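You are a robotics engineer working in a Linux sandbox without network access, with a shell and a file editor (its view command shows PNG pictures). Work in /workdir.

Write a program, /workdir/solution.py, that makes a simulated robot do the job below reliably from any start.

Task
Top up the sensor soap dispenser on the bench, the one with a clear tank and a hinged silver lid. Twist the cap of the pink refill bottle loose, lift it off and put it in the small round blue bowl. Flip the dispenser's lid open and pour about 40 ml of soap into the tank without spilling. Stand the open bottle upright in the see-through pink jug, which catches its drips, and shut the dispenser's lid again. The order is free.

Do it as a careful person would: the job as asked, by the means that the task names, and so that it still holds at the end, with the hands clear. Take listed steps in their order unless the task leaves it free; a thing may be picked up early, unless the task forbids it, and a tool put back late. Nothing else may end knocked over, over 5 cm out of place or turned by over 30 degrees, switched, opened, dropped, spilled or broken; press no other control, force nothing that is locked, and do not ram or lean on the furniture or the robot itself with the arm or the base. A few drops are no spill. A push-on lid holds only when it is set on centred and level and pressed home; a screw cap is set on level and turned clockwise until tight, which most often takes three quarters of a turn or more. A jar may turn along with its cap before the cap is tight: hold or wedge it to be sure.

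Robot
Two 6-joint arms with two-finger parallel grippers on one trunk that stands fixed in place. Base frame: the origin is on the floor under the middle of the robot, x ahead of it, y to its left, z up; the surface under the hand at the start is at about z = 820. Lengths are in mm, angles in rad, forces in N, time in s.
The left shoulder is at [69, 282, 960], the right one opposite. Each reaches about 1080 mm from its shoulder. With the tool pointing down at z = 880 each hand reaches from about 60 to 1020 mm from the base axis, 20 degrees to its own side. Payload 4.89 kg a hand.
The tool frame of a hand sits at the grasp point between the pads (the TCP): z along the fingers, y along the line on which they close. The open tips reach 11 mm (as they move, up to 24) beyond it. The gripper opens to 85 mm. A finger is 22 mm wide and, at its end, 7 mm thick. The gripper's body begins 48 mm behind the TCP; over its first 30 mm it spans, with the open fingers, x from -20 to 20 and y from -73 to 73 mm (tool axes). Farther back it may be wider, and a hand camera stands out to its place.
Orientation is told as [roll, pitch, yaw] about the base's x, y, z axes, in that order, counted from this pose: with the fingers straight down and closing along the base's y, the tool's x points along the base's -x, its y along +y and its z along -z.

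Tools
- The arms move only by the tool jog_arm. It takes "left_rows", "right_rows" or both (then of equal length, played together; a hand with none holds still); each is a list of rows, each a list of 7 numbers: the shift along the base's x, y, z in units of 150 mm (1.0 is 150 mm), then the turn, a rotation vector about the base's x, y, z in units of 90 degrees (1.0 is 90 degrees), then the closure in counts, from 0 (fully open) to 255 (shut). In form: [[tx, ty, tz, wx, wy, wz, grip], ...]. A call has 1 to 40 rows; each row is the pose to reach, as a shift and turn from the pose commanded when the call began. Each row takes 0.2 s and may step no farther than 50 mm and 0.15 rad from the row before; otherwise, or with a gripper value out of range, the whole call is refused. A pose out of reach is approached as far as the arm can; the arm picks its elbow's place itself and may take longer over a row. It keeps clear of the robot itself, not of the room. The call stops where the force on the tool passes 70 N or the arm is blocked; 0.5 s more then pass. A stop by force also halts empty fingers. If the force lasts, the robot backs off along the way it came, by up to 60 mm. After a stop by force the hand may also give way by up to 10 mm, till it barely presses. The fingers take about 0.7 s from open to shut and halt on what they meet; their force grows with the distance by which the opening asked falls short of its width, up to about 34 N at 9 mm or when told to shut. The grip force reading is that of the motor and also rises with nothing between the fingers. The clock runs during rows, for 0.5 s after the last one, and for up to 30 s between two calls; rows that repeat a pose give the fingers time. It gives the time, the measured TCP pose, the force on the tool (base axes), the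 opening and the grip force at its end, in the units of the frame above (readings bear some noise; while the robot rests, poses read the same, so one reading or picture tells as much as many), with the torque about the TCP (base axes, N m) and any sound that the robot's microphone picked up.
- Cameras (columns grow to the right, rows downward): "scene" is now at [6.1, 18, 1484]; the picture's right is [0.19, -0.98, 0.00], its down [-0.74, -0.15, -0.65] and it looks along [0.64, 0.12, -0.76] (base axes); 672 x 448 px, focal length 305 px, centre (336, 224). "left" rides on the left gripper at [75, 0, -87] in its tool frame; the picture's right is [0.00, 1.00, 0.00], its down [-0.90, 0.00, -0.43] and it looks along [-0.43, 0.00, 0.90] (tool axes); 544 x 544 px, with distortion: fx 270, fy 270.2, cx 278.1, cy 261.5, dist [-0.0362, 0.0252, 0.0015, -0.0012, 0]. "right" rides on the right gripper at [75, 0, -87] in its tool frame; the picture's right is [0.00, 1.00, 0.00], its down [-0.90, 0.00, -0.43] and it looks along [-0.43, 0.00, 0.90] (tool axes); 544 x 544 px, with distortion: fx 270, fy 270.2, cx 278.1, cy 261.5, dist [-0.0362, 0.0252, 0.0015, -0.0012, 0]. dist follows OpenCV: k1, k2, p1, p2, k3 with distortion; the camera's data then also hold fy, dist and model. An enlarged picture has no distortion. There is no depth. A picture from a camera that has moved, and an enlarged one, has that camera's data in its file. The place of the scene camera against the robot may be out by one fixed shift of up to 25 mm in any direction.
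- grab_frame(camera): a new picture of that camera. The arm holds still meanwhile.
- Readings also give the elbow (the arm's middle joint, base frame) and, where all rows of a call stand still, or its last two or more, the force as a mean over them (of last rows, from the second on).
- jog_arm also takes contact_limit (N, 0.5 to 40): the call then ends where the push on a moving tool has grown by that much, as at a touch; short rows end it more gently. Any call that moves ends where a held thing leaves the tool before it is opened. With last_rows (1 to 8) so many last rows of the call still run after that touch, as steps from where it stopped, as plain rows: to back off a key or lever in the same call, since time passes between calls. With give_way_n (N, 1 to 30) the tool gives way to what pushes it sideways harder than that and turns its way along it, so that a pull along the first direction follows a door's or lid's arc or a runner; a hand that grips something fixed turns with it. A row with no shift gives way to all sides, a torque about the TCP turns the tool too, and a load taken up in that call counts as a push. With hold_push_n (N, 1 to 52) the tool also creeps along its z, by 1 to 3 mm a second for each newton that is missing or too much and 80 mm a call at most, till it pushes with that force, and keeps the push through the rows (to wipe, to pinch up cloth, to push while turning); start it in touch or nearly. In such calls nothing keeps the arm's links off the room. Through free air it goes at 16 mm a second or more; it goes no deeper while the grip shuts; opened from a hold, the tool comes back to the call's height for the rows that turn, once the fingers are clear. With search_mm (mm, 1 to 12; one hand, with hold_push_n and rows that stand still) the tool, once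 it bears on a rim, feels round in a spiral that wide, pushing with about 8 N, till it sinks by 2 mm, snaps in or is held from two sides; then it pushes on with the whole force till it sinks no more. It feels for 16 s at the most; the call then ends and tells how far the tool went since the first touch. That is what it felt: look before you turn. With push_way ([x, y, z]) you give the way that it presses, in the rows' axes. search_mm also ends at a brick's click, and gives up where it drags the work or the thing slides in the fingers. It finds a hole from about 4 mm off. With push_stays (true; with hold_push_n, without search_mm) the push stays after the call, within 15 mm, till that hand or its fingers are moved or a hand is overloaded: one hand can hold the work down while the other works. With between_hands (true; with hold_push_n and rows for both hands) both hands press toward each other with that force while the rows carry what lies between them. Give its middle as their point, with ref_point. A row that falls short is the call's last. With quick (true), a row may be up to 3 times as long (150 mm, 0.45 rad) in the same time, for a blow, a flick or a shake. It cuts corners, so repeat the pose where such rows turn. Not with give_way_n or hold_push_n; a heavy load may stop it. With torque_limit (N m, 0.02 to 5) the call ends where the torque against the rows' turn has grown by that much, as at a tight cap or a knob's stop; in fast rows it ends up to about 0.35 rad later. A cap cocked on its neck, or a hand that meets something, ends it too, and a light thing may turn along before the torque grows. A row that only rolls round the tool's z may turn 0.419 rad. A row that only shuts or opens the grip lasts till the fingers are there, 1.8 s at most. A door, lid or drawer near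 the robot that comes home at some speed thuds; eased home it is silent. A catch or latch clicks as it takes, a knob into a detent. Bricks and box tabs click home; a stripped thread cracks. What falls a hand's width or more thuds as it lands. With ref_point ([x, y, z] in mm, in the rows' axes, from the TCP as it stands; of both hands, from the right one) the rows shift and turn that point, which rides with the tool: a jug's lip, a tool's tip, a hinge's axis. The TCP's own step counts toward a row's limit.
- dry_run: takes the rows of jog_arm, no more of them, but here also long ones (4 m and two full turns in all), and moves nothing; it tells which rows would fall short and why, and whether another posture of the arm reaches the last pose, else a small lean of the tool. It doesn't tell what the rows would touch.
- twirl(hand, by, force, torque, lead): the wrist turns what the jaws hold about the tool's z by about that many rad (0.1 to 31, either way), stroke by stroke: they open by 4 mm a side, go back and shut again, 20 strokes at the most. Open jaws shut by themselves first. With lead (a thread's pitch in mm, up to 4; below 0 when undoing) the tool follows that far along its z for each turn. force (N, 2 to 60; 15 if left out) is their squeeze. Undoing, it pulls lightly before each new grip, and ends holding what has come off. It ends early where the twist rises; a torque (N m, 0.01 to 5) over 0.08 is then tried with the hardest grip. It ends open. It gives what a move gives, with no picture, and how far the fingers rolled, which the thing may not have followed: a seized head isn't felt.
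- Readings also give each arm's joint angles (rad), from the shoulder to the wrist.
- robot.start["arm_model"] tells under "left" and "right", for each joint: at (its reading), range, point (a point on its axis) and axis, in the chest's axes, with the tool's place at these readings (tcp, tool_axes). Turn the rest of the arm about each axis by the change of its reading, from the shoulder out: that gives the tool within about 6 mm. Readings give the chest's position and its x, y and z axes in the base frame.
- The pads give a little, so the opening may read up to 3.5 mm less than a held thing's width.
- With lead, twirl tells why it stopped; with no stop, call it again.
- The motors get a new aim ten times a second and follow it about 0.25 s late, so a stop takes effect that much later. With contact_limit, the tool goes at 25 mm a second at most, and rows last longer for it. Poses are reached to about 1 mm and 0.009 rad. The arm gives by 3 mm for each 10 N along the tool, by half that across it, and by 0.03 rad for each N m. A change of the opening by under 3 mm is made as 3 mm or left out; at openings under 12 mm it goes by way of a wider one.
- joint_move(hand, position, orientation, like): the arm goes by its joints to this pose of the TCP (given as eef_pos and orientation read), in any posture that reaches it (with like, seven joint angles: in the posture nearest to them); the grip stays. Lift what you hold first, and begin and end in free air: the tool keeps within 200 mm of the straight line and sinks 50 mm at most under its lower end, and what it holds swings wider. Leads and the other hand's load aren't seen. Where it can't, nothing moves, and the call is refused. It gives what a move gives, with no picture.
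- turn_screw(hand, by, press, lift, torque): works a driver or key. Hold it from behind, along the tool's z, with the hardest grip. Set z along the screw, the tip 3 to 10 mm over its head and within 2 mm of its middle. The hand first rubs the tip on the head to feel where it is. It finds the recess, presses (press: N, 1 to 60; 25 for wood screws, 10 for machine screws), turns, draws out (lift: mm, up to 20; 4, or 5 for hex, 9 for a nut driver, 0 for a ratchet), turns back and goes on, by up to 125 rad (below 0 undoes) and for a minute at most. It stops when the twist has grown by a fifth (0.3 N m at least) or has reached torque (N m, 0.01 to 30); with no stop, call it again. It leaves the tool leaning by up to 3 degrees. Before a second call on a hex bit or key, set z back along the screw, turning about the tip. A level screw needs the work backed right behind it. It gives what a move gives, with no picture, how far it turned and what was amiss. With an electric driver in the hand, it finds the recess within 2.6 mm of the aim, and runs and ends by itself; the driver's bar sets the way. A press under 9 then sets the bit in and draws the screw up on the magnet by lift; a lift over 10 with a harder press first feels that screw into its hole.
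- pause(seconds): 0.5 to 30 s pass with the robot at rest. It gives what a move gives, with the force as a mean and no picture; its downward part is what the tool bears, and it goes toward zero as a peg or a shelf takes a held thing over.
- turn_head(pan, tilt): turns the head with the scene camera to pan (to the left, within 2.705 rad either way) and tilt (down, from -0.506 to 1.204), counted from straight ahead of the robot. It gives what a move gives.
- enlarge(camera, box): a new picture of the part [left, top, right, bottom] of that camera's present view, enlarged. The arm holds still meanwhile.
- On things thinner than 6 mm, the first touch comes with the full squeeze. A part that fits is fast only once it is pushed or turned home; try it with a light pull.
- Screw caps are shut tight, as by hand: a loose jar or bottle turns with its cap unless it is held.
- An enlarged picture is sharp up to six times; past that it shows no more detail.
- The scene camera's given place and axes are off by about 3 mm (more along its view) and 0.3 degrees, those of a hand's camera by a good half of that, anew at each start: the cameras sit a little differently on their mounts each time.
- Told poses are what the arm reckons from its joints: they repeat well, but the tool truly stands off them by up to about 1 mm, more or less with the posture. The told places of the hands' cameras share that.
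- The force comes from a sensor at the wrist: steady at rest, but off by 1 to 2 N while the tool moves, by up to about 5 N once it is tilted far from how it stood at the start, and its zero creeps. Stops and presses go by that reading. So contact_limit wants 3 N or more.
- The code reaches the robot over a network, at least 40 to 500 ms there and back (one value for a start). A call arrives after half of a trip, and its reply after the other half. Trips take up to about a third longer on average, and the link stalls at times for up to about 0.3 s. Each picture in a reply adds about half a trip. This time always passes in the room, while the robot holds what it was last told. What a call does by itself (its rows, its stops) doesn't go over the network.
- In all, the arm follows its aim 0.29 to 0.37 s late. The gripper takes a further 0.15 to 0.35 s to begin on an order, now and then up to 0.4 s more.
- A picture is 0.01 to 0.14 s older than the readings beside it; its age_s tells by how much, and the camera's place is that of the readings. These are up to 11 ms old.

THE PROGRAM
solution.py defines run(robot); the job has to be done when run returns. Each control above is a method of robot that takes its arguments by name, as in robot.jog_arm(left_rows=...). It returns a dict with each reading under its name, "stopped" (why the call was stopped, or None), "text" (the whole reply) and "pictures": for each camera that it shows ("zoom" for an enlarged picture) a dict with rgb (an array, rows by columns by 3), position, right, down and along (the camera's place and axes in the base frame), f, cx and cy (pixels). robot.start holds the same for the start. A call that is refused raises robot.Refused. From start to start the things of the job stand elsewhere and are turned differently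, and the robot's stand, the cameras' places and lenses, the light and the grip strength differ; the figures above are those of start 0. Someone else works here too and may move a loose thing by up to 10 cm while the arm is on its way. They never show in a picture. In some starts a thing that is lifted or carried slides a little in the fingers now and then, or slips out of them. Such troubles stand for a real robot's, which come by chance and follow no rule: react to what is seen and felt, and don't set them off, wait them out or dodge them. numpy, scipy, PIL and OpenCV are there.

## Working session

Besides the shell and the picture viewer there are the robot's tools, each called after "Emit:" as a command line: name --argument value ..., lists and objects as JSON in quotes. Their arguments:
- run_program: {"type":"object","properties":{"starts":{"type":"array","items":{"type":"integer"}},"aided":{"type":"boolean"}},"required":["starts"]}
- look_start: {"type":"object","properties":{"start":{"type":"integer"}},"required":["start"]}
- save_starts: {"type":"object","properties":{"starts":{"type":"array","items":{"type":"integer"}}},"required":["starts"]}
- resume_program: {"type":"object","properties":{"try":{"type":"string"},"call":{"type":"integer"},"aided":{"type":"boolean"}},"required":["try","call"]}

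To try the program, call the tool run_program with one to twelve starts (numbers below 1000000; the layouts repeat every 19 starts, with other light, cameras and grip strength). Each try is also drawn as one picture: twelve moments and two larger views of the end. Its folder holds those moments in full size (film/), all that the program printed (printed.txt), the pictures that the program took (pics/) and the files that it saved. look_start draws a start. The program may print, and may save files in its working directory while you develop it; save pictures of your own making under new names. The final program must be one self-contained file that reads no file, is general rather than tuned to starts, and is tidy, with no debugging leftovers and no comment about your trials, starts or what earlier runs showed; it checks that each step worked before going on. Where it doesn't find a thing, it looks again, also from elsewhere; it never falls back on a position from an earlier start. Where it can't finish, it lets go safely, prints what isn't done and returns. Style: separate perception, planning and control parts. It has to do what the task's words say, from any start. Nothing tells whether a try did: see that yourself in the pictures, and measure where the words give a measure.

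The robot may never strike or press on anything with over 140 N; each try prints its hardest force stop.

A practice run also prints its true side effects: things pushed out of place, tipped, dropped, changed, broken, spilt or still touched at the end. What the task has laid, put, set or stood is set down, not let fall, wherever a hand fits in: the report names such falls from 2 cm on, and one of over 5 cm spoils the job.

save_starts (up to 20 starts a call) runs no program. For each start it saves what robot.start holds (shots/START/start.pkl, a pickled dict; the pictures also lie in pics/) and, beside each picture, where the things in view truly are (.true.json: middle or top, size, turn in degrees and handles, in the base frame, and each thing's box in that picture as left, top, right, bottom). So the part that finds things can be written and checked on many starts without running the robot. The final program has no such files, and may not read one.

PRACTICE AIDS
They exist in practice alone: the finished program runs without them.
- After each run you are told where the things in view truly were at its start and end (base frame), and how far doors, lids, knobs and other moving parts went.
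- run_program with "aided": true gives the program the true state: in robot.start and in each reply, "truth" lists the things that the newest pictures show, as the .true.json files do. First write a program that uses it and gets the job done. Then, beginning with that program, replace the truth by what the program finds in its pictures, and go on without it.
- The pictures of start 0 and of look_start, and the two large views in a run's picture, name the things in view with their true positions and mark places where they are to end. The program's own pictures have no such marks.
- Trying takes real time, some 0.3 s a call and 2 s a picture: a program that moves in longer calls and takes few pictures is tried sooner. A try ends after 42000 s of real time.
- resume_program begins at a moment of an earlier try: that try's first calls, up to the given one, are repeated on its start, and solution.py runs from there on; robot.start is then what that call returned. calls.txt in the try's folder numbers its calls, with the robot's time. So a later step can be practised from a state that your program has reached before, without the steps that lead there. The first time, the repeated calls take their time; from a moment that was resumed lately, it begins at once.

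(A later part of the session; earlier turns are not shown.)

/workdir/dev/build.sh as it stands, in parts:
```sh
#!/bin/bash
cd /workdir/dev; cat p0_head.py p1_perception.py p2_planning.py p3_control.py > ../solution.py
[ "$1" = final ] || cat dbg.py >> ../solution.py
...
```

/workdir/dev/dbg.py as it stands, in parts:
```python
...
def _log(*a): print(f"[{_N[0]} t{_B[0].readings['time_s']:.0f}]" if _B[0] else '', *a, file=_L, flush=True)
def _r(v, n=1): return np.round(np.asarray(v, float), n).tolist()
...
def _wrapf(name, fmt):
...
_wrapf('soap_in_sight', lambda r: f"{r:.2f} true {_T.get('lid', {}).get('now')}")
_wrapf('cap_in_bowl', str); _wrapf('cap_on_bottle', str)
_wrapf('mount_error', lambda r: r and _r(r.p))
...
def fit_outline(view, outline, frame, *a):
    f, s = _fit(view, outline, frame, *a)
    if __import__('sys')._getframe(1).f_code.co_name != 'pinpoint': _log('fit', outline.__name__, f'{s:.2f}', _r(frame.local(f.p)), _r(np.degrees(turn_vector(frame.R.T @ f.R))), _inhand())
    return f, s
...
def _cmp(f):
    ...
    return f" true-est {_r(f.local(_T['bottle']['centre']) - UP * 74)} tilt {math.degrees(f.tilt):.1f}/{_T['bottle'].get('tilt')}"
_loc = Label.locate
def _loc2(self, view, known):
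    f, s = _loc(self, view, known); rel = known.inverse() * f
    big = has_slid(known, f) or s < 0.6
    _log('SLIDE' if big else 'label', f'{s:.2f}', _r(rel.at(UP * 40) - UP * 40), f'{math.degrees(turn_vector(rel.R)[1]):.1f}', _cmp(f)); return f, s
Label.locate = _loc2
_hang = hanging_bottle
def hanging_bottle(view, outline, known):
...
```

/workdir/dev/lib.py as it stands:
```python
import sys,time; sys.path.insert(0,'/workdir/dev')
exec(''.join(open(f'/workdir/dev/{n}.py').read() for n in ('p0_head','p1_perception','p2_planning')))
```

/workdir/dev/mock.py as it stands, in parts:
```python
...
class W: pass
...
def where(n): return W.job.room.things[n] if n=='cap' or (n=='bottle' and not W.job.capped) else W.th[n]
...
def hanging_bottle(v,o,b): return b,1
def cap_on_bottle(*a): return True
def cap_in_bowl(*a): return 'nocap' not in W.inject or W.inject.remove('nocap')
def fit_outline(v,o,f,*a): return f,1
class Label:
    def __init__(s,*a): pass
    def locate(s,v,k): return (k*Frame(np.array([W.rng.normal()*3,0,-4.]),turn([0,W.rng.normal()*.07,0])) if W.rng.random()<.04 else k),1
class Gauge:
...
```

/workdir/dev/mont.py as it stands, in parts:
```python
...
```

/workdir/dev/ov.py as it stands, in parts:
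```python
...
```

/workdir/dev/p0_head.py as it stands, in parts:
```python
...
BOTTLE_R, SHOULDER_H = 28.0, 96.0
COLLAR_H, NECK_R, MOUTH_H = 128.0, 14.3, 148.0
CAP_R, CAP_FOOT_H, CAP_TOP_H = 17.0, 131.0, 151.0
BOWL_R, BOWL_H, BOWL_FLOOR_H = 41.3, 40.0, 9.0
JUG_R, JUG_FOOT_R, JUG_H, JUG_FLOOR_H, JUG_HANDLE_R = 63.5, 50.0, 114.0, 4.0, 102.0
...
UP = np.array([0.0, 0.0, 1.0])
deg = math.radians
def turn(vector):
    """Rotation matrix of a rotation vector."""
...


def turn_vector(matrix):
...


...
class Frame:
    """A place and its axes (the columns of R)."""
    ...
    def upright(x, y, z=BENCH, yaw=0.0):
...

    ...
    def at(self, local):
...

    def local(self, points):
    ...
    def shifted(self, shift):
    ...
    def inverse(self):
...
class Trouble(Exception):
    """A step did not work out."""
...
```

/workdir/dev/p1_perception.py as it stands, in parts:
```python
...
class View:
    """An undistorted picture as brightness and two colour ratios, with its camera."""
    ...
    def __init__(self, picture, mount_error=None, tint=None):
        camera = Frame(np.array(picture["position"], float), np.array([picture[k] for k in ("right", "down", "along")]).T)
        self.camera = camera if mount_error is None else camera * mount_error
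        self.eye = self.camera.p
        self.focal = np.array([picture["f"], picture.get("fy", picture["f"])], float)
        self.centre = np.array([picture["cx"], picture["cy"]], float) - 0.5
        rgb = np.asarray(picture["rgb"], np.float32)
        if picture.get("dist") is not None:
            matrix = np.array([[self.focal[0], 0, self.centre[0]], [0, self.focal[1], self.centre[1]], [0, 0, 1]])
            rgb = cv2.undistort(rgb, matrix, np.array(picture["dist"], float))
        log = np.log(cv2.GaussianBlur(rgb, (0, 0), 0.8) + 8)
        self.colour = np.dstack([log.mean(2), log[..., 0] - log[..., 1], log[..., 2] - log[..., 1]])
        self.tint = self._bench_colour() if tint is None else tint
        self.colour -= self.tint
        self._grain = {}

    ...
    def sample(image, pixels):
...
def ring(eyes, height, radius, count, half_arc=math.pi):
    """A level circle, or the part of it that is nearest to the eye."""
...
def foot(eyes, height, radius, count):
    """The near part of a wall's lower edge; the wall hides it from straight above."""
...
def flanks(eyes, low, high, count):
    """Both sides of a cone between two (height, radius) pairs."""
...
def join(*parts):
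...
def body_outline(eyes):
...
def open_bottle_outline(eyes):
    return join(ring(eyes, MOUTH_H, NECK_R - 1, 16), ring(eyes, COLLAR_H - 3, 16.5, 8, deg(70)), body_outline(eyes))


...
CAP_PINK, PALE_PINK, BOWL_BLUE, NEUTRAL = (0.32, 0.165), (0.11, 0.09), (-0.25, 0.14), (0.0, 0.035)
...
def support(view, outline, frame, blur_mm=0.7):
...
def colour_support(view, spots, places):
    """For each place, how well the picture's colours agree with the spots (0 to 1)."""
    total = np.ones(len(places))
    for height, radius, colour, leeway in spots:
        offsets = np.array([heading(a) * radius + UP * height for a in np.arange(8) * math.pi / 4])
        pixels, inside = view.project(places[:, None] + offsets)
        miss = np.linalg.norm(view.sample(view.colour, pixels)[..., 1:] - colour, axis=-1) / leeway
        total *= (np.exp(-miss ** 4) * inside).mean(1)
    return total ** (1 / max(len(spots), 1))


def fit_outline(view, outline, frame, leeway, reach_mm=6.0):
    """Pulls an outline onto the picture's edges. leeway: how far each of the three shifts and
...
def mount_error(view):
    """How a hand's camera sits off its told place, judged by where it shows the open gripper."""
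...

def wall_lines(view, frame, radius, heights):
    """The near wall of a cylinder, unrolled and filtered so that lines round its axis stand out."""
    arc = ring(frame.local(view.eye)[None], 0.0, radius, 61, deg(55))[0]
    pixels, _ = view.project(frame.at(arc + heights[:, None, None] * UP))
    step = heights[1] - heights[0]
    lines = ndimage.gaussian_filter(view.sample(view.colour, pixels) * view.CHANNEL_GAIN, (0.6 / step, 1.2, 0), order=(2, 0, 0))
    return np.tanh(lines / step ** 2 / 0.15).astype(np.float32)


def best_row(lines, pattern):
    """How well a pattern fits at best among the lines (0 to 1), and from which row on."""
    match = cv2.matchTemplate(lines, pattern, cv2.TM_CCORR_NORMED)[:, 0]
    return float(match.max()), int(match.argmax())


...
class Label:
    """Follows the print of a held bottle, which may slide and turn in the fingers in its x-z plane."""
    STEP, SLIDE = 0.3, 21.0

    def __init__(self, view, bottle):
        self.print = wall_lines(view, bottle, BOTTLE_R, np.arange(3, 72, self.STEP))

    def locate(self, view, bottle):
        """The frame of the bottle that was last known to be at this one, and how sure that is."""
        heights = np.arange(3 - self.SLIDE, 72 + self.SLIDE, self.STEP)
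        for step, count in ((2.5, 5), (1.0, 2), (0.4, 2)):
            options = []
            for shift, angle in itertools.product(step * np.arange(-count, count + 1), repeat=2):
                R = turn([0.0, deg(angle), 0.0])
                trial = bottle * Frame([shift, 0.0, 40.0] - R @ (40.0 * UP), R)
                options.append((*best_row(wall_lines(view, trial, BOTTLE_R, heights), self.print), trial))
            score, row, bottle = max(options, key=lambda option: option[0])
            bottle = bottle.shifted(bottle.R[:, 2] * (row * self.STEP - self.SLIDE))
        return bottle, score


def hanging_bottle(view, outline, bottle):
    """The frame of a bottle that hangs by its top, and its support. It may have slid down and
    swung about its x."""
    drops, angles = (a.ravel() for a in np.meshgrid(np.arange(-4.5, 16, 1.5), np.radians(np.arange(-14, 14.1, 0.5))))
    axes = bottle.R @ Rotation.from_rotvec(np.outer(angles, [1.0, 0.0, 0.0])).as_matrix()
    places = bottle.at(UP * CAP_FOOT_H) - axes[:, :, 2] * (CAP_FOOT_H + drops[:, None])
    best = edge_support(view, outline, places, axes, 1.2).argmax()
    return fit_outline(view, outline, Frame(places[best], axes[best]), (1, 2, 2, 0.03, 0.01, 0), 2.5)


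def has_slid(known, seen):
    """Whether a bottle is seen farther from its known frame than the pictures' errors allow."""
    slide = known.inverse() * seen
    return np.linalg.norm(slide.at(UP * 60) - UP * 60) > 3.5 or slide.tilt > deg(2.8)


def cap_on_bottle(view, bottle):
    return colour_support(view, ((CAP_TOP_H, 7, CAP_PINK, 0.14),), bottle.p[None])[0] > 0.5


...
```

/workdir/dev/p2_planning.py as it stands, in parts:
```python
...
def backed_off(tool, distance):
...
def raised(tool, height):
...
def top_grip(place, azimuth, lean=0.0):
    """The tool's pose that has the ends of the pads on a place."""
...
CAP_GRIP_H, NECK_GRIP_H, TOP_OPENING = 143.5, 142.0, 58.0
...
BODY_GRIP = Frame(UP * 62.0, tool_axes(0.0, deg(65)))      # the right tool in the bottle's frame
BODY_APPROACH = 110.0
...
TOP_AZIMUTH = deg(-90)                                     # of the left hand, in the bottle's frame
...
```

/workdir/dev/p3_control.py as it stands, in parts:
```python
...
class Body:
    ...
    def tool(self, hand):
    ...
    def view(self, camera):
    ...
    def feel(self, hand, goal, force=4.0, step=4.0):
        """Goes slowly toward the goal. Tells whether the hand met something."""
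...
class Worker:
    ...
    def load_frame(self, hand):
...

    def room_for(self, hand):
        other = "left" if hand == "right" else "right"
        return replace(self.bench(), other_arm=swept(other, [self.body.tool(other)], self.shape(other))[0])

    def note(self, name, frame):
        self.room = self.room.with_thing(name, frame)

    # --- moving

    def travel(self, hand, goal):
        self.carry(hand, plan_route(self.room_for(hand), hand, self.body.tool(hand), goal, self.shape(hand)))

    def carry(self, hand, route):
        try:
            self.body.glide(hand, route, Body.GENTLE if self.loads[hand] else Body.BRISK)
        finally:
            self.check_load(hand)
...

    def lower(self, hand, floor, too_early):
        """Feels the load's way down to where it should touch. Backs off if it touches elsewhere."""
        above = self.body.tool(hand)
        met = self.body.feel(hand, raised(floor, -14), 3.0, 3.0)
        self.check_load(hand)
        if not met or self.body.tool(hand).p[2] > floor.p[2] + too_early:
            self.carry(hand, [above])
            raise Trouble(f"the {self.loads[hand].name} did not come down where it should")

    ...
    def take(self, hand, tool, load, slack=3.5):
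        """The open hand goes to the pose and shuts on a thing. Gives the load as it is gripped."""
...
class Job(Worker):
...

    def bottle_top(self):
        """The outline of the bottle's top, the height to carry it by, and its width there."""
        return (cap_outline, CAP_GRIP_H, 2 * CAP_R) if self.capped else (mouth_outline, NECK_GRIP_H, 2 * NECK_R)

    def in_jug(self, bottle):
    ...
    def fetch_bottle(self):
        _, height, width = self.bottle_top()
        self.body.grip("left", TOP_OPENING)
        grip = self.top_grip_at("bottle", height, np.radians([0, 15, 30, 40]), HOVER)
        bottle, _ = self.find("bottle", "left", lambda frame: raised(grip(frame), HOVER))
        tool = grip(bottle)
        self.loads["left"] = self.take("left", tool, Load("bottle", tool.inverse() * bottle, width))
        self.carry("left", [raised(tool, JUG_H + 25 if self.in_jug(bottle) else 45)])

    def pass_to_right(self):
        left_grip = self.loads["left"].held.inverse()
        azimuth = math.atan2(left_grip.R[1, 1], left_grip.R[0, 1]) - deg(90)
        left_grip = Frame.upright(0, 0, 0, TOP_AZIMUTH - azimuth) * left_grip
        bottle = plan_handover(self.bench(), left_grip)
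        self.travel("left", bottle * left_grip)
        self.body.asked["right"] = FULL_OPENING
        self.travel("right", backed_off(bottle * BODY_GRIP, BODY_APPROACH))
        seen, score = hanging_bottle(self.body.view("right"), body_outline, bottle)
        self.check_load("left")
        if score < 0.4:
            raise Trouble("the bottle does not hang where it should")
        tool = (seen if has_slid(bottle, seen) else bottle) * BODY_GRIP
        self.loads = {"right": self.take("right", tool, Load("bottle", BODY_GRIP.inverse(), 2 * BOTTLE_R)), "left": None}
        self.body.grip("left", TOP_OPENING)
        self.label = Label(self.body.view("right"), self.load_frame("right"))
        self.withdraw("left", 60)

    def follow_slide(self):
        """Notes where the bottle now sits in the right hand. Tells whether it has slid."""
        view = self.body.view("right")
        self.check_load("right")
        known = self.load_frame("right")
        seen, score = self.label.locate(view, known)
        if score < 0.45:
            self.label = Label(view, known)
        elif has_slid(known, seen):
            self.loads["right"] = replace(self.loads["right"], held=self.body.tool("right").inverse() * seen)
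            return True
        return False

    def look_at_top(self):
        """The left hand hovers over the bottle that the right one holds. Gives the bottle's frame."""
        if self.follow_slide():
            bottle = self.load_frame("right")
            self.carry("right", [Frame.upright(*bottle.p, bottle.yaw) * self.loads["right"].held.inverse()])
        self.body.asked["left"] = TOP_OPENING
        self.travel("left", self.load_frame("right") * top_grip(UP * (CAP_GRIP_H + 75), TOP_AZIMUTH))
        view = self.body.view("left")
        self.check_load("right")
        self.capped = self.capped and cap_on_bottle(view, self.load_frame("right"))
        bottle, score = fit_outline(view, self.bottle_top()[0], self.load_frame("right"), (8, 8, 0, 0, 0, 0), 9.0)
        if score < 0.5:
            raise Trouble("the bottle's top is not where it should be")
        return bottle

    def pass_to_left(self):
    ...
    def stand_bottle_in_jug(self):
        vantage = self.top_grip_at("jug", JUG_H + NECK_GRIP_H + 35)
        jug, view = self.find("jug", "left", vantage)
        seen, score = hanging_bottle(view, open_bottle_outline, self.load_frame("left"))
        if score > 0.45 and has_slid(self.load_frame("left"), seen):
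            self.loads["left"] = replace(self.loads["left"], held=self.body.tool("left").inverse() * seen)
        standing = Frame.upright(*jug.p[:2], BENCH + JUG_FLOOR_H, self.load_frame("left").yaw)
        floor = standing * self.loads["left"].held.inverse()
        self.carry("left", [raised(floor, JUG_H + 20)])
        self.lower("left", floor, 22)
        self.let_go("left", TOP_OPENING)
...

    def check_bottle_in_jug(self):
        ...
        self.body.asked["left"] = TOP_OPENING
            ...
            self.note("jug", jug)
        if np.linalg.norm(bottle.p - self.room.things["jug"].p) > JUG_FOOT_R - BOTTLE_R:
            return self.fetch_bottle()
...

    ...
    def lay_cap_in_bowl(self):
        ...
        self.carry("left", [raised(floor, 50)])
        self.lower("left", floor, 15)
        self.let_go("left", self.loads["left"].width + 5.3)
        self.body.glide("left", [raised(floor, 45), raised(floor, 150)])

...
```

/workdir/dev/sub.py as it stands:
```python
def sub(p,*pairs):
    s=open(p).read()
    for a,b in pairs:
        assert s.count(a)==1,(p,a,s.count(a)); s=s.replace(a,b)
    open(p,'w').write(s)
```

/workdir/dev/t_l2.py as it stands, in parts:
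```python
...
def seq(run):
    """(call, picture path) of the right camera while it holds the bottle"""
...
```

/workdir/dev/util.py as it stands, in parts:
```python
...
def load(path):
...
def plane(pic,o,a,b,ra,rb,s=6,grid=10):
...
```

```bash
cd /workdir/dev; cp p1_perception.py /tmp/p1.bak; cp p3_control.py /tmp/p3.bak; python3 - <<'E'
from sub import sub
sub('p1_perception.py',
("""        log = np.log(cv2.GaussianBlur(rgb, (0, 0), 0.8) + 8)
""","""        rgb = cv2.GaussianBlur(rgb, (0, 0), 0.8)
        self.clipped = (rgb[..., ::2] > 246).astype(np.float32)
        log = np.log(rgb + 8)
"""),
('''    """For each place, how well the picture's colours agree with the spots (0 to 1)."""''',
'''    """For each place, how well the picture's colours agree with the spots (0 to 1). Where red or
    blue is clipped, its ratio may be higher than it shows."""'''),
("""        miss = np.linalg.norm(view.sample(view.colour, pixels)[..., 1:] - colour, axis=-1) / leeway
        total *= (np.exp(-miss ** 4) * inside).mean(1)
""","""        miss = (view.sample(view.colour, pixels)[..., 1:] - colour) / leeway
        miss = np.where(view.sample(view.clipped, pixels) > 0.5, np.maximum(miss, -0.5), miss)
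        total *= (np.exp(-(miss ** 2).sum(-1) ** 2) * inside).mean(1)
"""),
('''def wall_lines(view, frame, radius, heights):''','''def wall_lines(view, frame, radius, heights, half_arc=deg(55)):'''),
("0.0, radius, 61, deg(55))[0]","0.0, radius, round(half_arc / deg(0.9)), half_arc)[0]"),
("cv2.TM_CCORR_NORMED)[:, 0]","cv2.TM_CCORR_NORMED).max(1)"),
('''    """Follows the print of a held bottle, which may slide and turn in the fingers in its x-z plane."""
    STEP, SLIDE = 0.3, 21.0

    def __init__(self, view, bottle):
        self.print = wall_lines(view, bottle, BOTTLE_R, np.arange(3, 72, self.STEP))

    def locate(self, view, bottle):
        """The frame of the bottle that was last known to be at this one, and how sure that is."""
        heights = np.arange(3 - self.SLIDE, 72 + self.SLIDE, self.STEP)
        for step, count in ((2.5, 5), (1.0, 2), (0.4, 2)):
            options = []
            for shift, angle in itertools.product(step * np.arange(-count, count + 1), repeat=2):
                R = turn([0.0, deg(angle), 0.0])
                trial = bottle * Frame([shift, 0.0, 40.0] - R @ (40.0 * UP), R)
                options.append((*best_row(wall_lines(view, trial, BOTTLE_R, heights), self.print), trial))
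            score, row, bottle = max(options, key=lambda option: option[0])
            bottle = bottle.shifted(bottle.R[:, 2] * (row * self.STEP - self.SLIDE))
        return bottle, score
''','''    """The print of a held bottle, which may slide and turn in the fingers in its x-z plane."""
    STEP = 0.3

    def __init__(self, view, bottle):
        self.print = wall_lines(view, bottle, BOTTLE_R, np.arange(3, 72, self.STEP), deg(51))

    def _match(self, view, bottle, reach):
        """The best match along and round the bottle's axis, and the frame that it stands for."""
        heights = np.arange(3 - reach, 72 + reach, self.STEP)
        score, row = best_row(wall_lines(view, bottle, BOTTLE_R, heights, deg(69)), self.print)
        return score, bottle.shifted(bottle.R[:, 2] * (row * self.STEP - reach))

    def slid_to(self, view, bottle):
        """The bottle's new frame, if the print has clearly left its place on this one."""
        unmoved, _ = self._match(view, bottle, 0.9)
        if unmoved > 0.75:
            return None
        for step, count in ((2.5, 5), (1.0, 2), (0.4, 2)):
            options = []
            for shift, angle in itertools.product(step * np.arange(-count, count + 1), repeat=2):
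                R = turn([0.0, deg(angle), 0.0])
                options.append(self._match(view, bottle * Frame([shift, 0.0, 40.0] - R @ (40.0 * UP), R), 21.0))
            score, bottle = max(options, key=lambda option: option[0])
        return bottle if score > max(unmoved + 0.1, 0.45) else None
'''),
('''    """The frame of a bottle that hangs by its top, and its support. It may have slid down and
    swung about its x."""''','''    """The frame of a bottle that hangs by its top, and its support. It is taken to have slid
    down, or swung about its x, only if that fits the picture clearly better."""'''),
('''    return fit_outline(view, outline, Frame(places[best], axes[best]), (1, 2, 2, 0.03, 0.01, 0), 2.5)


def has_slid(known, seen):
    """Whether a bottle is seen farther from its known frame than the pictures' errors allow."""
    slide = known.inverse() * seen
    return np.linalg.norm(slide.at(UP * 60) - UP * 60) > 3.5 or slide.tilt > deg(2.8)


def cap_on_bottle(view, bottle):
    return colour_support(view, ((CAP_TOP_H, 7, CAP_PINK, 0.14),), bottle.p[None])[0] > 0.5
''','''    _, unmoved = fit_outline(view, outline, bottle, (1, 1, 1, 0.01, 0.01, 0), 2.5)
    seen, score = fit_outline(view, outline, Frame(places[best], axes[best]), (1, 2, 2, 0.03, 0.01, 0), 2.5)
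    return (seen, score) if score > unmoved + 0.08 else (bottle, unmoved)


def bottle_top(view, bottle):
    """The frame of a bottle by its top, that frame's support, and whether the cap is on."""
    cap, mouth = (fit_outline(view, outline, bottle, (8, 8, 0, 0, 0, 0), 9.0) for outline in (cap_outline, mouth_outline))
    return (*cap, True) if cap[1] > mouth[1] else (*mouth, False)
'''))
E
cat > t_b2.py <<'E'
from t_l2 import *
import lib
for run in sorted(glob.glob('../runs/01[6-9]*')+glob.glob('../runs/020*')):
    try: T,S=seq(run)
    except Exception as e: continue
    out=[]; me={}
    for n,f in S:
        if n not in T or 'scene' in f or 'zoom' in f: continue
        h='left' if 'left' in f else 'right'
        if h not in me: me[h]=mount_error(View(load(f)))
        t={x['name']:x for x in T[n][0]}; b=t.get('soap refill bottle'); H=T[n][1]
        if not b: continue
        L,R=Frame(*H['left'][:2]),Frame(*H['right'][:2])
        if h=='left' and 50<H['right'][2]<60 and 50<H['left'][2]<60 and np.linalg.norm(L.p[:2]-b['centre'][:2])<15:
            v=View(load(f),me[h]); B=L*top_grip(UP*(CAP_GRIP_H+75),TOP_AZIMUTH).inverse()
            out.append('top %.2f/%.2f'%tuple(fit_outline(v,o,B,(8,8,0,0,0,0),9.0)[1] for o in (cap_outline,mouth_outline)))
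        hang=None
        if h=='left' and H['left'][2]<30 and H['right'][2]>80: hang=open_bottle_outline,L*top_grip(UP*NECK_GRIP_H,TOP_AZIMUTH).inverse()
        if h=='right' and 30<H['left'][2]<36 and H['right'][2]>80 and b['centre'][2]>940: hang=body_outline,R*backed_off(BODY_GRIP,BODY_APPROACH).inverse()
        if hang:
            v=View(load(f),me[h]); o,B=hang; res=[]
            for ang,drop in ((0,0),(6,5),(-6,5),(0,7)):
                Rm=turn([deg(ang),0,0]); K=B*Frame(UP*131-Rm@(UP*131)+UP*drop,Rm)
                g,s=hanging_bottle(v,o,K); e=g.local(b['centre'])-UP*74
                res.append(f"{'=' if g is K else '*'}{s:.2f}({e[1]:.0f},{e[2]:.0f})")
            out.append(h[0]+' '+''.join(res))
    print(run[-11:],' | '.join(out))
E
python3 t_b2.py
```

```text
/016_start2 r =0.68(1,1)*0.75(-0,-1)*0.75(-0,-1)*0.75(-0,-1) | top 0.92/0.35 | top 0.77/0.95 | l =0.66(3,-2)*0.67(2,2)*0.67(2,2)*0.67(2,1)
/016_start5 r *0.84(1,-1)*0.84(0,-1)*0.84(0,-1)*0.84(1,-1) | top 0.89/0.38
/016_start7 r =0.75(0,-1)*0.79(0,2)*0.79(0,2)*0.78(0,2) | top 0.88/0.38 | top 0.75/0.90 | l *0.63(-1,-1)*0.65(-0,0)*0.65(-0,0)*0.62(-1,-2)
/016_start8 r =0.85(0,-0)*0.82(1,-1)*0.82(1,-1)*0.83(1,-2) | top 0.90/0.35 | top 0.75/0.95 | l =0.66(1,-1)*0.67(0,-1)*0.67(0,-1)*0.66(0,1)
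017_start10 r =0.73(2,-1)*0.75(1,2)*0.75(1,2)*0.74(1,2) | top 0.90/0.35
017_start11 r *0.69(0,-1)*0.72(0,-1)*0.72(0,-1)*0.69(1,-0) | top 0.87/0.39 | top 0.79/0.95 | l *0.66(-0,4)*0.66(-0,3)*0.66(-0,3)*0.66(-0,3) | l *0.66(0,3)*0.66(0,4)*0.66(0,4)*0.66(0,4)
017_start12 r =0.79(1,-0)*0.80(-0,-2)*0.80(-0,-2)*0.80(-0,-2) | top 0.87/0.38 | top 0.67/0.96 | l =0.65(0,-1)*0.66(1,1)*0.66(1,1)*0.66(1,0) | l =0.71(0,-1)*0.71(0,-0)*0.71(0,-0)*0.71(1,1)
017_start13 r =0.79(1,-0)*0.79(1,-2)*0.79(1,-2)*0.78(1,-2) | top 0.88/0.39 | top 0.68/0.95 | l =0.63(-1,-2)*0.63(1,-1)*0.63(1,-1)*0.63(1,-2) | l =0.65(-1,-3)*0.66(0,-3)*0.66(0,-3)*0.66(0,-2)
017_start14 r =0.80(0,0)*0.75(-0,0)*0.75(-0,0)*0.77(0,-0) | top 0.90/0.38 | top 0.75/0.96 | l =0.67(1,1)*0.68(1,3)*0.68(1,3)*0.68(1,2) | l =0.68(1,0)*0.68(0,1)*0.68(0,1)*0.68(0,2)
/017_start9 
019_start14 
/019_start9 
020_start19 r =0.77(-0,0)*0.82(-0,-1)*0.82(-0,-1)*0.81(0,-1) | top 0.89/0.38 | top 0.75/0.94 | l =0.68(2,-0)*0.63(9,-1)*0.63(9,-1)*0.64(9,-1)
020_start20 r =0.76(0,-2)*0.77(-0,-2)*0.77(-0,-2)*0.76(-0,-2) | top 0.87/0.32 | top 0.71/0.91 | l =0.64(0,-1)*0.64(0,-0)*0.64(0,-0)*0.65(1,0)
020_start22 r *0.77(1,-2)*0.76(1,-2)*0.76(1,-2)*0.76(1,-2) | top 0.90/0.37 | top 0.75/0.93 | l =0.62(2,-1)*0.67(1,1)*0.67(1,1)*0.67(1,1)
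020_start23 r *0.78(0,-2)*0.78(0,-2)*0.78(0,-2)*0.78(0,-2) | top 0.89/0.36 | top 0.32/0.92 | l =0.66(1,1)*0.70(0,2)*0.70(0,2)*0.70(1,2)
020_start24 r *0.80(-1,-1)*0.81(-1,-1)*0.81(-1,-1)*0.81(-1,-1) | top 0.89/0.33 | top 0.27/0.93 | l =0.67(-0,-1)*0.67(0,-0)*0.67(0,-0)*0.66(0,-1)
020_start25 r =0.81(0,-0)*0.79(1,-2)*0.79(1,-2)*0.80(1,-2) | top 0.89/0.31 | top 0.77/0.94 | l *0.63(9,3)*0.65(10,4)*0.65(10,4)*0.65(10,3)
020_start28 r =0.81(-1,-1)*0.84(-0,-1)*0.84(-0,-1)*0.84(-1,-1) | top 0.88/0.31 | top 0.23/0.94 | l =0.71(0,-1)*0.73(-0,-0)*0.73(-0,-0)*0.73(-0,-1)
020_start29 r *0.74(-0,-2)*0.74(0,-2)*0.74(0,-2)*0.74(-0,-2) | top 0.90/0.35 | top 0.28/0.94 | l =0.63(1,1)*0.58(8,3)*0.58(8,3)*0.59(4,3)
020_start34 r =0.76(1,-0)*0.78(-0,-2)*0.78(-0,-2)*0.78(-0,-2) | top 0.90/0.32 | top 0.77/0.93 | l *0.61(9,0)*0.62(10,1)*0.62(10,1)*0.61(9,2)
020_start35 r *0.79(0,-1)*0.79(0,-1)*0.79(0,-1)*0.78(0,-2) | top 0.91/0.33 | top 0.27/0.95 | l =0.61(1,2)*0.64(1,1)*0.64(1,1)*0.64(1,1)
020_start36 r =0.76(0,1)*0.79(-1,-0)*0.79(-1,-0)*0.79(-1,-0) | top 0.83/0.37
020_start37 r *0.78(1,-1)*0.78(1,-1)*0.78(1,-1)*0.79(1,-1) | top 0.90/0.32 | top 0.70/0.91 | l *0.67(3,5)*0.67(3,5)*0.67(3,5)*0.67(2,5)
```

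```bash
cd /workdir/dev; python3 - <<'E'
from sub import sub
sub('p1_perception.py',
('''    _, unmoved = fit_outline(view, outline, bottle, (1, 1, 1, 0.01, 0.01, 0), 2.5)
    seen, score = fit_outline(view, outline, Frame(places[best], axes[best]), (1, 2, 2, 0.03, 0.01, 0), 2.5)
    return (seen, score) if score > unmoved + 0.08 else (bottle, unmoved)
''','''    near, far = (fit_outline(view, outline, frame, (1, 2, 2, 0.03, 0.01, 0), 2.5)
                 for frame in (bottle, Frame(places[best], axes[best])))
    return far if far[1] > near[1] + 0.08 else near
'''))
sub('t_b2.py',("{'=' if g is K else '*'}{s:.2f}({e[1]:.0f},{e[2]:.0f})"," {s:.2f}({e[0]:.0f},{e[1]:.0f},{e[2]:.0f};{math.degrees(g.tilt):.0f})"),("out.append('top","0 and out.append('top"))
sub('p3_control.py',
('''    def lower(self, hand, floor, too_early):
        """Feels the load's way down to where it should touch. Backs off if it touches elsewhere."""
        above = self.body.tool(hand)
        met = self.body.feel(hand, raised(floor, -14), 3.0, 3.0)
''','''    def lower(self, hand, floor, too_early, too_late=14.0):
        """Feels the load's way down to where it should touch. Backs off if it touches elsewhere."""
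        above = self.body.tool(hand)
        met = self.body.feel(hand, raised(floor, -too_late), 3.0, 3.0)
'''),
('''        self.lower("left", floor, 15)
''','''        self.lower("left", floor, 15, BOWL_FLOOR_H - 1.5)
'''),
('''    def bottle_top(self):
        """The outline of the bottle's top, the height to carry it by, and its width there."""
        return (cap_outline, CAP_GRIP_H, 2 * CAP_R) if self.capped else (mouth_outline, NECK_GRIP_H, 2 * NECK_R)
''','''    def top_hold(self):
        """The height to carry the bottle by, and its width there."""
        return (CAP_GRIP_H, 2 * CAP_R) if self.capped else (NECK_GRIP_H, 2 * NECK_R)
'''),
('''        _, height, width = self.bottle_top()
        self.body.grip("left", TOP_OPENING)''','''        height, width = self.top_hold()
        self.body.grip("left", TOP_OPENING)'''),
('''        _, height, width = self.bottle_top()
        grip = top_grip''','''        height, width = self.top_hold()
        grip = top_grip'''),
('''        tool = (seen if has_slid(bottle, seen) else bottle) * BODY_GRIP
        self.loads = {"right": self.take("right", tool, Load''','''        self.loads = {"right": self.take("right", seen * BODY_GRIP, Load'''),
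('''        known = self.load_frame("right")
        seen, score = self.label.locate(view, known)
        if score < 0.45:
            self.label = Label(view, known)
        elif has_slid(known, seen):
            self.loads["right"] = replace(self.loads["right"], held=self.body.tool("right").inverse() * seen)
            return True
        return False
''','''        seen = self.label.slid_to(view, self.load_frame("right"))
        if seen is not None:
            self.note_load("right", seen)
        self.label = Label(view, self.load_frame("right"))
        return seen is not None
'''),
('''    # --- moving
''','''    def note_load(self, hand, frame):
        self.loads[hand] = replace(self.loads[hand], held=self.body.tool(hand).inverse() * frame)

    # --- moving
'''),
('''        self.capped = self.capped and cap_on_bottle(view, self.load_frame("right"))
        bottle, score = fit_outline(view, self.bottle_top()[0], self.load_frame("right"), (8, 8, 0, 0, 0, 0), 9.0)
        if score < 0.5:
            raise Trouble("the bottle's top is not where it should be")
        return bottle
''','''        bottle, score, capped = bottle_top(view, self.load_frame("right"))
        if score < 0.55:
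            raise Trouble("the bottle's top is not where it should be")
        if self.capped and not capped:
            self.capped = False
            self.note("cap", Frame.upright(*bottle.p[:2]))
        return bottle
'''),
('''        if score > 0.45 and has_slid(self.load_frame("left"), seen):
            self.loads["left"] = replace(self.loads["left"], held=self.body.tool("left").inverse() * seen)
''','''        if score > 0.45:
            self.note_load("left", seen)
'''),
("> JUG_FOOT_R - BOTTLE_R:","> JUG_FOOT_R - BOTTLE_R + 4:"),
)
E
python3 t_b2.py
```

```text
/016_start2 r  0.73(-1,-1,-1;1) 0.75(-1,-0,-1;1) 0.75(-1,-0,-1;1) 0.75(-1,-0,-1;1) | l  0.66(0,1,-2;0) 0.67(0,2,2;1) 0.67(0,2,2;1) 0.67(0,2,1;1)
/016_start5 r  0.79(1,-0,-0;1) 0.84(1,0,-1;1) 0.84(1,0,-1;1) 0.84(1,1,-1;1)
/016_start7 r  0.76(1,0,-1;0) 0.79(1,0,2;1) 0.79(1,0,2;1) 0.78(1,0,2;1) | l  0.63(1,-1,-1;0) 0.65(0,-0,0;0) 0.65(0,-0,0;0) 0.62(1,-1,-2;0)
/016_start8 r  0.83(-1,1,-1;0) 0.82(-1,1,-1;0) 0.82(-1,1,-1;0) 0.83(-1,1,-2;0) | l  0.66(-1,0,-1;1) 0.67(-1,0,-1;1) 0.67(-1,0,-1;1) 0.66(-1,0,1;0)
017_start10 r  0.75(1,2,-1;0) 0.75(1,1,2;0) 0.75(1,1,2;0) 0.74(1,1,2;0)
017_start11 r  0.82(0,1,-1;1) 0.72(0,0,-1;1) 0.72(0,0,-1;1) 0.69(0,1,-0;2) | l  0.66(1,-0,4;1) 0.66(1,-0,3;1) 0.66(1,-0,3;1) 0.66(1,-0,3;1) | l  0.66(1,0,3;1) 0.66(1,0,4;1) 0.66(1,0,4;1) 0.66(1,0,4;1)
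017_start12 r  0.78(1,-0,-2;0) 0.80(1,-0,-2;0) 0.80(1,-0,-2;0) 0.80(1,-0,-2;0) | l  0.65(0,0,-1;0) 0.66(0,1,1;0) 0.66(0,1,1;0) 0.66(0,1,0;0) | l  0.71(0,0,-1;0) 0.71(0,0,-0;0) 0.71(0,0,-0;0) 0.71(0,1,1;0)
017_start13 r  0.80(0,1,-2;0) 0.79(0,1,-2;0) 0.79(0,1,-2;0) 0.78(0,1,-2;0) | l  0.63(-1,-0,-2;0) 0.63(-2,1,-1;1) 0.63(-2,1,-1;1) 0.63(-1,1,-2;1) | l  0.66(-1,-0,-3;1) 0.66(-1,0,-3;1) 0.66(-1,0,-3;1) 0.66(-1,0,-2;1)
017_start14 r  0.81(1,1,0;0) 0.75(1,-0,0;1) 0.75(1,-0,0;1) 0.77(1,0,-0;1) | l  0.68(-0,0,-0;0) 0.68(0,1,3;1) 0.68(0,1,3;1) 0.68(-0,1,2;1) | l  0.69(-0,0,0;0) 0.68(-0,0,1;1) 0.68(-0,0,1;1) 0.68(-0,0,2;1)
/017_start9 
019_start14 
/019_start9 
020_start19 r  0.82(0,-0,-1;0) 0.82(0,-0,-1;0) 0.82(0,-0,-1;0) 0.81(0,0,-1;0) | l  0.69(0,2,-1;1) 0.63(0,9,-1;8) 0.63(0,9,-1;8) 0.64(0,9,-1;7)
020_start20 r  0.77(1,-0,-2;0) 0.77(1,-0,-2;0) 0.77(1,-0,-2;0) 0.76(1,-0,-2;0) | l  0.64(0,0,-1;0) 0.64(0,0,-0;0) 0.64(0,0,-0;0) 0.65(0,1,0;0)
020_start22 r  0.77(2,1,-2;1) 0.76(2,1,-2;1) 0.76(2,1,-2;1) 0.76(2,1,-2;1) | l  0.67(0,1,-0;1) 0.67(0,1,1;1) 0.67(0,1,1;1) 0.67(0,1,1;1)
020_start23 r  0.78(-0,0,-2;0) 0.78(-0,0,-2;0) 0.78(-0,0,-2;0) 0.78(-0,0,-2;0) | l  0.70(-2,-0,0;1) 0.70(-1,0,2;1) 0.70(-1,0,2;1) 0.70(-1,1,2;1)
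020_start24 r  0.73(1,-1,-1;1) 0.81(1,-1,-1;0) 0.81(1,-1,-1;0) 0.81(1,-1,-1;0) | l  0.67(-1,0,-1;0) 0.67(-1,0,-0;0) 0.67(-1,0,-0;0) 0.66(-1,0,-1;0)
020_start25 r  0.80(1,1,-2;0) 0.79(1,1,-2;0) 0.79(1,1,-2;0) 0.80(1,1,-2;0) | l  0.63(-0,9,3;7) 0.65(-1,10,4;6) 0.65(-1,10,4;6) 0.65(-1,10,3;6)
020_start28 r  0.83(0,0,-1;0) 0.84(0,-0,-1;1) 0.84(0,-0,-1;1) 0.84(0,-1,-1;1) | l  0.72(-0,-0,-1;0) 0.73(-0,-0,-0;1) 0.73(-0,-0,-0;1) 0.73(-0,-0,-1;1)
020_start29 r  0.67(0,-0,-1;1) 0.74(0,0,-2;2) 0.74(0,0,-2;2) 0.74(0,-0,-2;2) | l  0.65(0,0,0;0) 0.58(0,8,3;7) 0.58(0,8,3;7) 0.59(0,4,3;3)
020_start34 r  0.78(1,-0,-1;0) 0.78(1,-0,-2;0) 0.78(1,-0,-2;0) 0.78(1,-0,-2;0) | l  0.61(1,9,0;7) 0.62(1,10,1;7) 0.62(1,10,1;7) 0.61(1,9,2;6)
020_start35 r  0.83(-1,-0,-1;1) 0.79(-1,0,-1;1) 0.79(-1,0,-1;1) 0.78(-1,0,-2;1) | l  0.62(0,2,2;1) 0.64(-0,1,1;1) 0.64(-0,1,1;1) 0.64(-0,1,1;1)
020_start36 r  0.76(1,0,0;0) 0.79(1,-1,-0;1) 0.79(1,-1,-0;1) 0.79(1,-1,-0;1)
020_start37 r  0.78(0,1,-1;0) 0.78(0,1,-1;0) 0.78(0,1,-1;0) 0.79(0,1,-1;0) | l  0.67(1,3,5;2) 0.67(1,3,5;2) 0.67(1,3,5;2) 0.67(1,2,5;2)
```

```bash
cd /workdir/dev; cat > t_b3.py <<'E'
from t_l2 import *
import lib
cases=[]
for run in sorted(glob.glob('../runs/01[6-9]*')+glob.glob('../runs/020*')):
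    try: T,S=seq(run)
    except Exception as e: continue
    me=None
    for n,f in S:
        if n not in T or 'left' not in f: continue
        if me is None: me=mount_error(View(load(f)))
        t={x['name']:x for x in T[n][0]}; b=t.get('soap refill bottle'); H=T[n][1]
        if b and H['left'][2]<30 and H['right'][2]>80:
            cases.append((run[-7:],View(load(f),me),Frame(*H['left'][:2])*top_grip(UP*NECK_GRIP_H,TOP_AZIMUTH).inverse(),b))
def A(e): return join(ring(e, MOUTH_H, NECK_R - 1, 16), ring(e, COLLAR_H - 3, 16.5, 8, deg(70)), flanks(e, (4, BOTTLE_R), (SHOULDER_H, BOTTLE_R), 12))
def B(e): return join(A(e), foot(e, 0.5, BOTTLE_R - 1, 5))
def C(e): return join(ring(e, MOUTH_H, NECK_R - 1, 24), ring(e, COLLAR_H - 3, 16.5, 10, deg(70)), flanks(e, (4, BOTTLE_R), (SHOULDER_H, BOTTLE_R), 14), foot(e, 0.5, BOTTLE_R - 1, 8))
for name,o in (('old',open_bottle_outline),('A',A),('B',B),('C',C)):
    print(name)
    for ang,drop in ((0,0),(7,5),(-7,5)):
        res=[]; sc=[]
        for r,v,Bt,b in cases:
            Rm=turn([deg(ang),0,0]); K=Bt*Frame(UP*131-Rm@(UP*131)+UP*drop,Rm)
            g,s=hanging_bottle(v,o,K); e=g.local(b['centre'])-UP*74
            res.append(f"{e[1]:.0f},{e[2]:.0f};{math.degrees(g.tilt):.0f}"); sc.append(s)
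        print(' ',ang,f'{min(sc):.2f}',' '.join(res))
E
python3 t_b3.py
```

```text
old
  0 0.61 1,-2;0 -1,-1;0 0,-1;1 -0,4;1 0,3;1 0,-1;0 0,-1;0 -0,-2;0 -0,-3;1 0,-0;0 0,0;0 2,-1;1 0,-1;0 1,-0;1 -0,0;1 0,-1;0 9,3;7 -0,-1;0 0,0;0 9,0;7 1,2;1 3,5;2
  7 0.58 2,2;1 -0,0;0 0,-1;1 -0,3;1 0,4;1 1,1;0 0,-0;0 1,-1;1 0,-3;1 1,3;1 0,1;1 9,-1;8 0,-0;0 1,1;1 0,2;1 0,-0;0 10,4;6 -0,-0;1 8,3;7 10,1;7 1,2;1 3,5;2
  -7 0.58 2,2;1 -0,0;0 0,-1;1 -0,3;1 0,4;1 1,1;0 0,-0;0 1,-1;1 0,-3;1 1,3;1 0,1;1 9,-4;8 0,-0;0 1,1;1 0,2;1 0,-0;0 10,4;6 -0,-0;1 8,3;7 10,1;7 1,2;1 3,5;2
A
  0 0.76 1,-2;0 -1,1;1 -0,-1;1 -1,-2;1 -0,-1;1 0,-1;0 0,-1;0 -1,-2;0 -1,-2;0 0,-0;0 -0,0;0 2,-1;1 -0,-1;0 1,-1;0 0,-0;0 -0,-1;0 0,1;2 -0,-1;0 0,0;0 1,0;2 2,2;0 1,5;3
  7 0.80 1,1;2 -1,1;1 -0,-1;1 -1,3;2 -1,4;2 0,1;1 0,-0;0 1,-1;1 1,-3;1 0,3;1 -1,1;1 1,-1;1 0,1;1 -0,1;2 -1,1;2 0,-0;0 0,2;2 -1,-0;1 -0,3;2 1,1;2 -0,1;2 1,5;3
  -7 0.80 1,1;2 -1,1;1 -0,-1;1 -1,3;2 -1,4;2 0,1;1 0,-0;0 1,-1;1 1,-3;1 0,3;1 -1,1;1 1,-1;1 0,1;1 -0,1;2 -1,1;2 0,-0;0 0,2;2 -1,-0;1 -0,3;2 1,1;2 -0,1;2 1,5;3
B
  0 0.76 1,-2;0 -1,-1;0 -0,-1;1 -1,4;2 -1,3;2 0,-1;0 0,-1;0 -1,-2;0 -0,-2;0 0,-0;0 -0,0;0 2,-1;1 -0,-1;0 1,-1;0 -0,-0;0 -0,-1;0 1,1;2 -0,-1;0 -0,0;0 2,-0;1 2,2;1 2,6;2
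  7 0.77 1,1;1 -1,0;0 0,-1;1 -1,3;2 -1,3;2 1,1;1 0,-0;0 0,-1;0 0,-3;1 1,3;1 -0,1;1 1,-1;1 1,1;0 1,1;1 -0,2;1 0,-0;0 1,2;1 -0,-0;1 0,3;1 2,2;1 1,1;1 2,5;2
  -7 0.77 1,1;1 -1,0;0 0,-1;1 -1,3;2 -1,3;2 1,1;1 0,-0;0 0,-1;0 0,-3;1 1,3;1 -0,1;1 1,-1;1 1,1;0 1,1;1 -0,2;1 0,-0;0 1,2;1 -0,-0;1 0,3;1 2,2;1 1,1;1 2,5;2
C
  0 0.72 1,-2;0 -1,1;1 -0,-1;1 -0,4;1 -1,3;2 0,-1;0 0,-1;0 -0,-2;0 -0,-2;0 0,-0;0 -0,-0;0 1,-1;1 -0,-1;0 1,-0;0 -0,-0;1 -0,-1;0 1,1;1 -0,-1;0 -0,0;0 2,2;1 1,2;0 2,5;2
  7 0.72 1,1;1 -1,0;1 -0,1;1 -0,3;1 -1,2;2 1,0;0 1,1;1 1,-1;1 0,-2;1 0,2;1 0,1;1 1,0;1 0,-0;0 1,1;2 -1,1;1 1,1;0 1,2;1 -0,-0;1 0,3;1 2,1;1 1,2;1 2,4;2
  -7 0.72 1,1;1 -1,0;1 -0,1;1 -0,3;1 -1,2;2 1,0;0 1,1;1 1,-1;1 0,-2;1 0,2;1 0,1;1 1,0;1 0,-0;0 1,1;2 -1,1;1 1,1;0 1,2;1 -0,-0;1 0,3;1 2,1;1 1,2;1 2,4;2
```

```bash
cd /workdir/dev; python3 - <<'E'
from sub import sub
sub('p1_perception.py',
('''    return join(ring(eyes, MOUTH_H, NECK_R - 1, 16), ring(eyes, COLLAR_H - 3, 16.5, 8, deg(70)), body_outline(eyes))
''','''    """Without the foot, which from above looks like the label's stripe."""
    return join(ring(eyes, MOUTH_H, NECK_R - 1, 16), ring(eyes, COLLAR_H - 3, 16.5, 8, deg(70)),
                flanks(eyes, (4, BOTTLE_R), (SHOULDER_H, BOTTLE_R), 12))
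'''))
sub('mock.py',
("def cap_on_bottle(*a): return True\n","def bottle_top(v,b): return b,1,W.job.capped\n"),
("    def locate(s,v,k): return (k*Frame(np.array([W.rng.normal()*3,0,-4.]),turn([0,W.rng.normal()*.07,0])) if W.rng.random()<.04 else k),1",
 "    def slid_to(s,v,k): return k*Frame(np.array([W.rng.normal()*3,0,-4.]),turn([0,W.rng.normal()*.07,0])) if W.rng.random()<.04 else None"))
sub('dbg.py',
("_wrapf('cap_in_bowl', str); _wrapf('cap_on_bottle', str)","_wrapf('cap_in_bowl', str); _wrapf('bottle_top', lambda r: f'{r[1]:.2f} {r[2]}')"),
("not in" if False else "if __import__('sys')._getframe(1).f_code.co_name != 'pinpoint': _log(","if __import__('sys')._getframe(1).f_code.co_name not in ('pinpoint', '<genexpr>', 'mount_error'): _log("),
("""_loc = Label.locate
def _loc2(self, view, known):
    f, s = _loc(self, view, known); rel = known.inverse() * f
    big = has_slid(known, f) or s < 0.6
    _log('SLIDE' if big else 'label', f'{s:.2f}', _r(rel.at(UP * 40) - UP * 40), f'{math.degrees(turn_vector(rel.R)[1]):.1f}', _cmp(f)); return f, s
Label.locate = _loc2
""","""_loc = Label.slid_to
def _loc2(self, view, known):
    f = _loc(self, view, known); rel = known.inverse() * (f or known)
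    _log('SLIDE' if f else 'label', _r(rel.at(UP * 40) - UP * 40), f'{math.degrees(turn_vector(rel.R)[1]):.1f}', _cmp(f or known)); return f
Label.slid_to = _loc2
"""))
E
cat > t_fail.py <<'E'
from mock import *
for fail in (['pass_to_left'],['stand_bottle_in_jug'],['lay_cap_in_bowl'],['undo_cap'],['pour'],['pass_to_right'],['open_lid'],['shut_lid'],['fetch_bottle']):
    print('--',fail)
    for i in [int(a) for a in sys.argv[1:]]: trial(i,0,fail=fail)
trial(3,0,inject=['nocap'])
E
time python3 t_fail.py 0 5 10 2>&1 | cut -c1-260
```

```text
-- ['pass_to_left']
0 0  ['pass_to_left: injected'] [] [] 
5 0  ['pass_to_left: injected'] ["gap -8 right ['set_down', 'travel']", "gap 3 right ['set_down', 'travel']"] [] 
10 0  ['pass_to_left: injected', 'set_down: there is no room to move the right hand'] [] ['the bottle does not stand in the jug', 'the lid is not shut'] ['right']
-- ['stand_bottle_in_jug']
0 0  ['stand_bottle_in_jug: injected'] [] ['the bottle does not stand in the jug'] 
5 0  ['stand_bottle_in_jug: injected'] [] ['the bottle does not stand in the jug'] 
10 0  ['stand_bottle_in_jug: injected'] [] ['the bottle does not stand in the jug'] 
-- ['lay_cap_in_bowl']
0 0  ['lay_cap_in_bowl: injected'] [] ['the cap is not in the bowl'] 
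5 0  ['lay_cap_in_bowl: injected', 'set_down: there is no room to set it down'] [] ['the cap is not in the bowl'] 
10 0  ['lay_cap_in_bowl: injected'] [] ['the cap is not in the bowl'] 
-- ['undo_cap']
0 0  ['undo_cap: injected'] [] ['the cap is not in the bowl', 'only 0 ml of soap are poured', 'the bottle does not stand in the jug'] 
5 0  ['undo_cap: injected'] [] ['the cap is not in the bowl', 'only 0 ml of soap are poured', 'the bottle does not stand in the jug'] 
10 0  ['undo_cap: injected'] [] ['the cap is not in the bowl', 'only 0 ml of soap are poured', 'the bottle does not stand in the jug'] 
-- ['pour']
0 0  ['pour: injected'] [] ['only 0 ml of soap are poured'] 
5 0  ['pour: injected'] [] ['only 0 ml of soap are poured'] 
10 0  ['pour: injected'] [] ['only 0 ml of soap are poured'] 
-- ['pass_to_right']
0 0  ['pass_to_right: injected'] [] ['the cap is not in the bowl', 'only 0 ml of soap are poured', 'the bottle does not stand in the jug'] 
5 0  ['pass_to_right: injected'] [] ['the cap is not in the bowl', 'only 0 ml of soap are poured', 'the bottle does not stand in the jug'] 
10 0  ['pass_to_right: injected'] [] ['the cap is not in the bowl', 'only 0 ml of soap are poured', 'the bottle does not stand in the jug'] 
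-- ['open_lid']
0 0  ['open_lid: injected'] [] ['the cap is not in the bowl', 'only 0 ml of soap are poured', 'the bottle does not stand in the jug'] 
5 0  ['open_lid: injected'] [] ['the cap is not in the bowl', 'only 0 ml of soap are poured', 'the bottle does not stand in the jug'] 
10 0  ['open_lid: injected'] [] ['the cap is not in the bowl', 'only 0 ml of soap are poured', 'the bottle does not stand in the jug'] 
-- ['shut_lid']
0 0  ['shut_lid: injected'] [] ['the lid is not shut'] 
5 0  ['shut_lid: injected'] [] ['the lid is not shut'] 
10 0  ['shut_lid: injected'] [] ['the lid is not shut'] 
-- ['fetch_bottle']
0 0  ['fetch_bottle: injected'] [] ['the cap is not in the bowl', 'only 0 ml of soap are poured', 'the bottle does not stand in the jug'] 
5 0  ['fetch_bottle: injected'] [] ['the cap is not in the bowl', 'only 0 ml of soap are poured', 'the bottle does not stand in the jug'] 
10 0  ['fetch_bottle: injected'] [] ['the cap is not in the bowl', 'only 0 ml of soap are poured', 'the bottle does not stand in the jug'] 
3 0  ['check_cap_in_bowl: there is no room to reach down'] [] [] 
real	0m38.413s
user	0m38.539s
sys	0m0.049s
```

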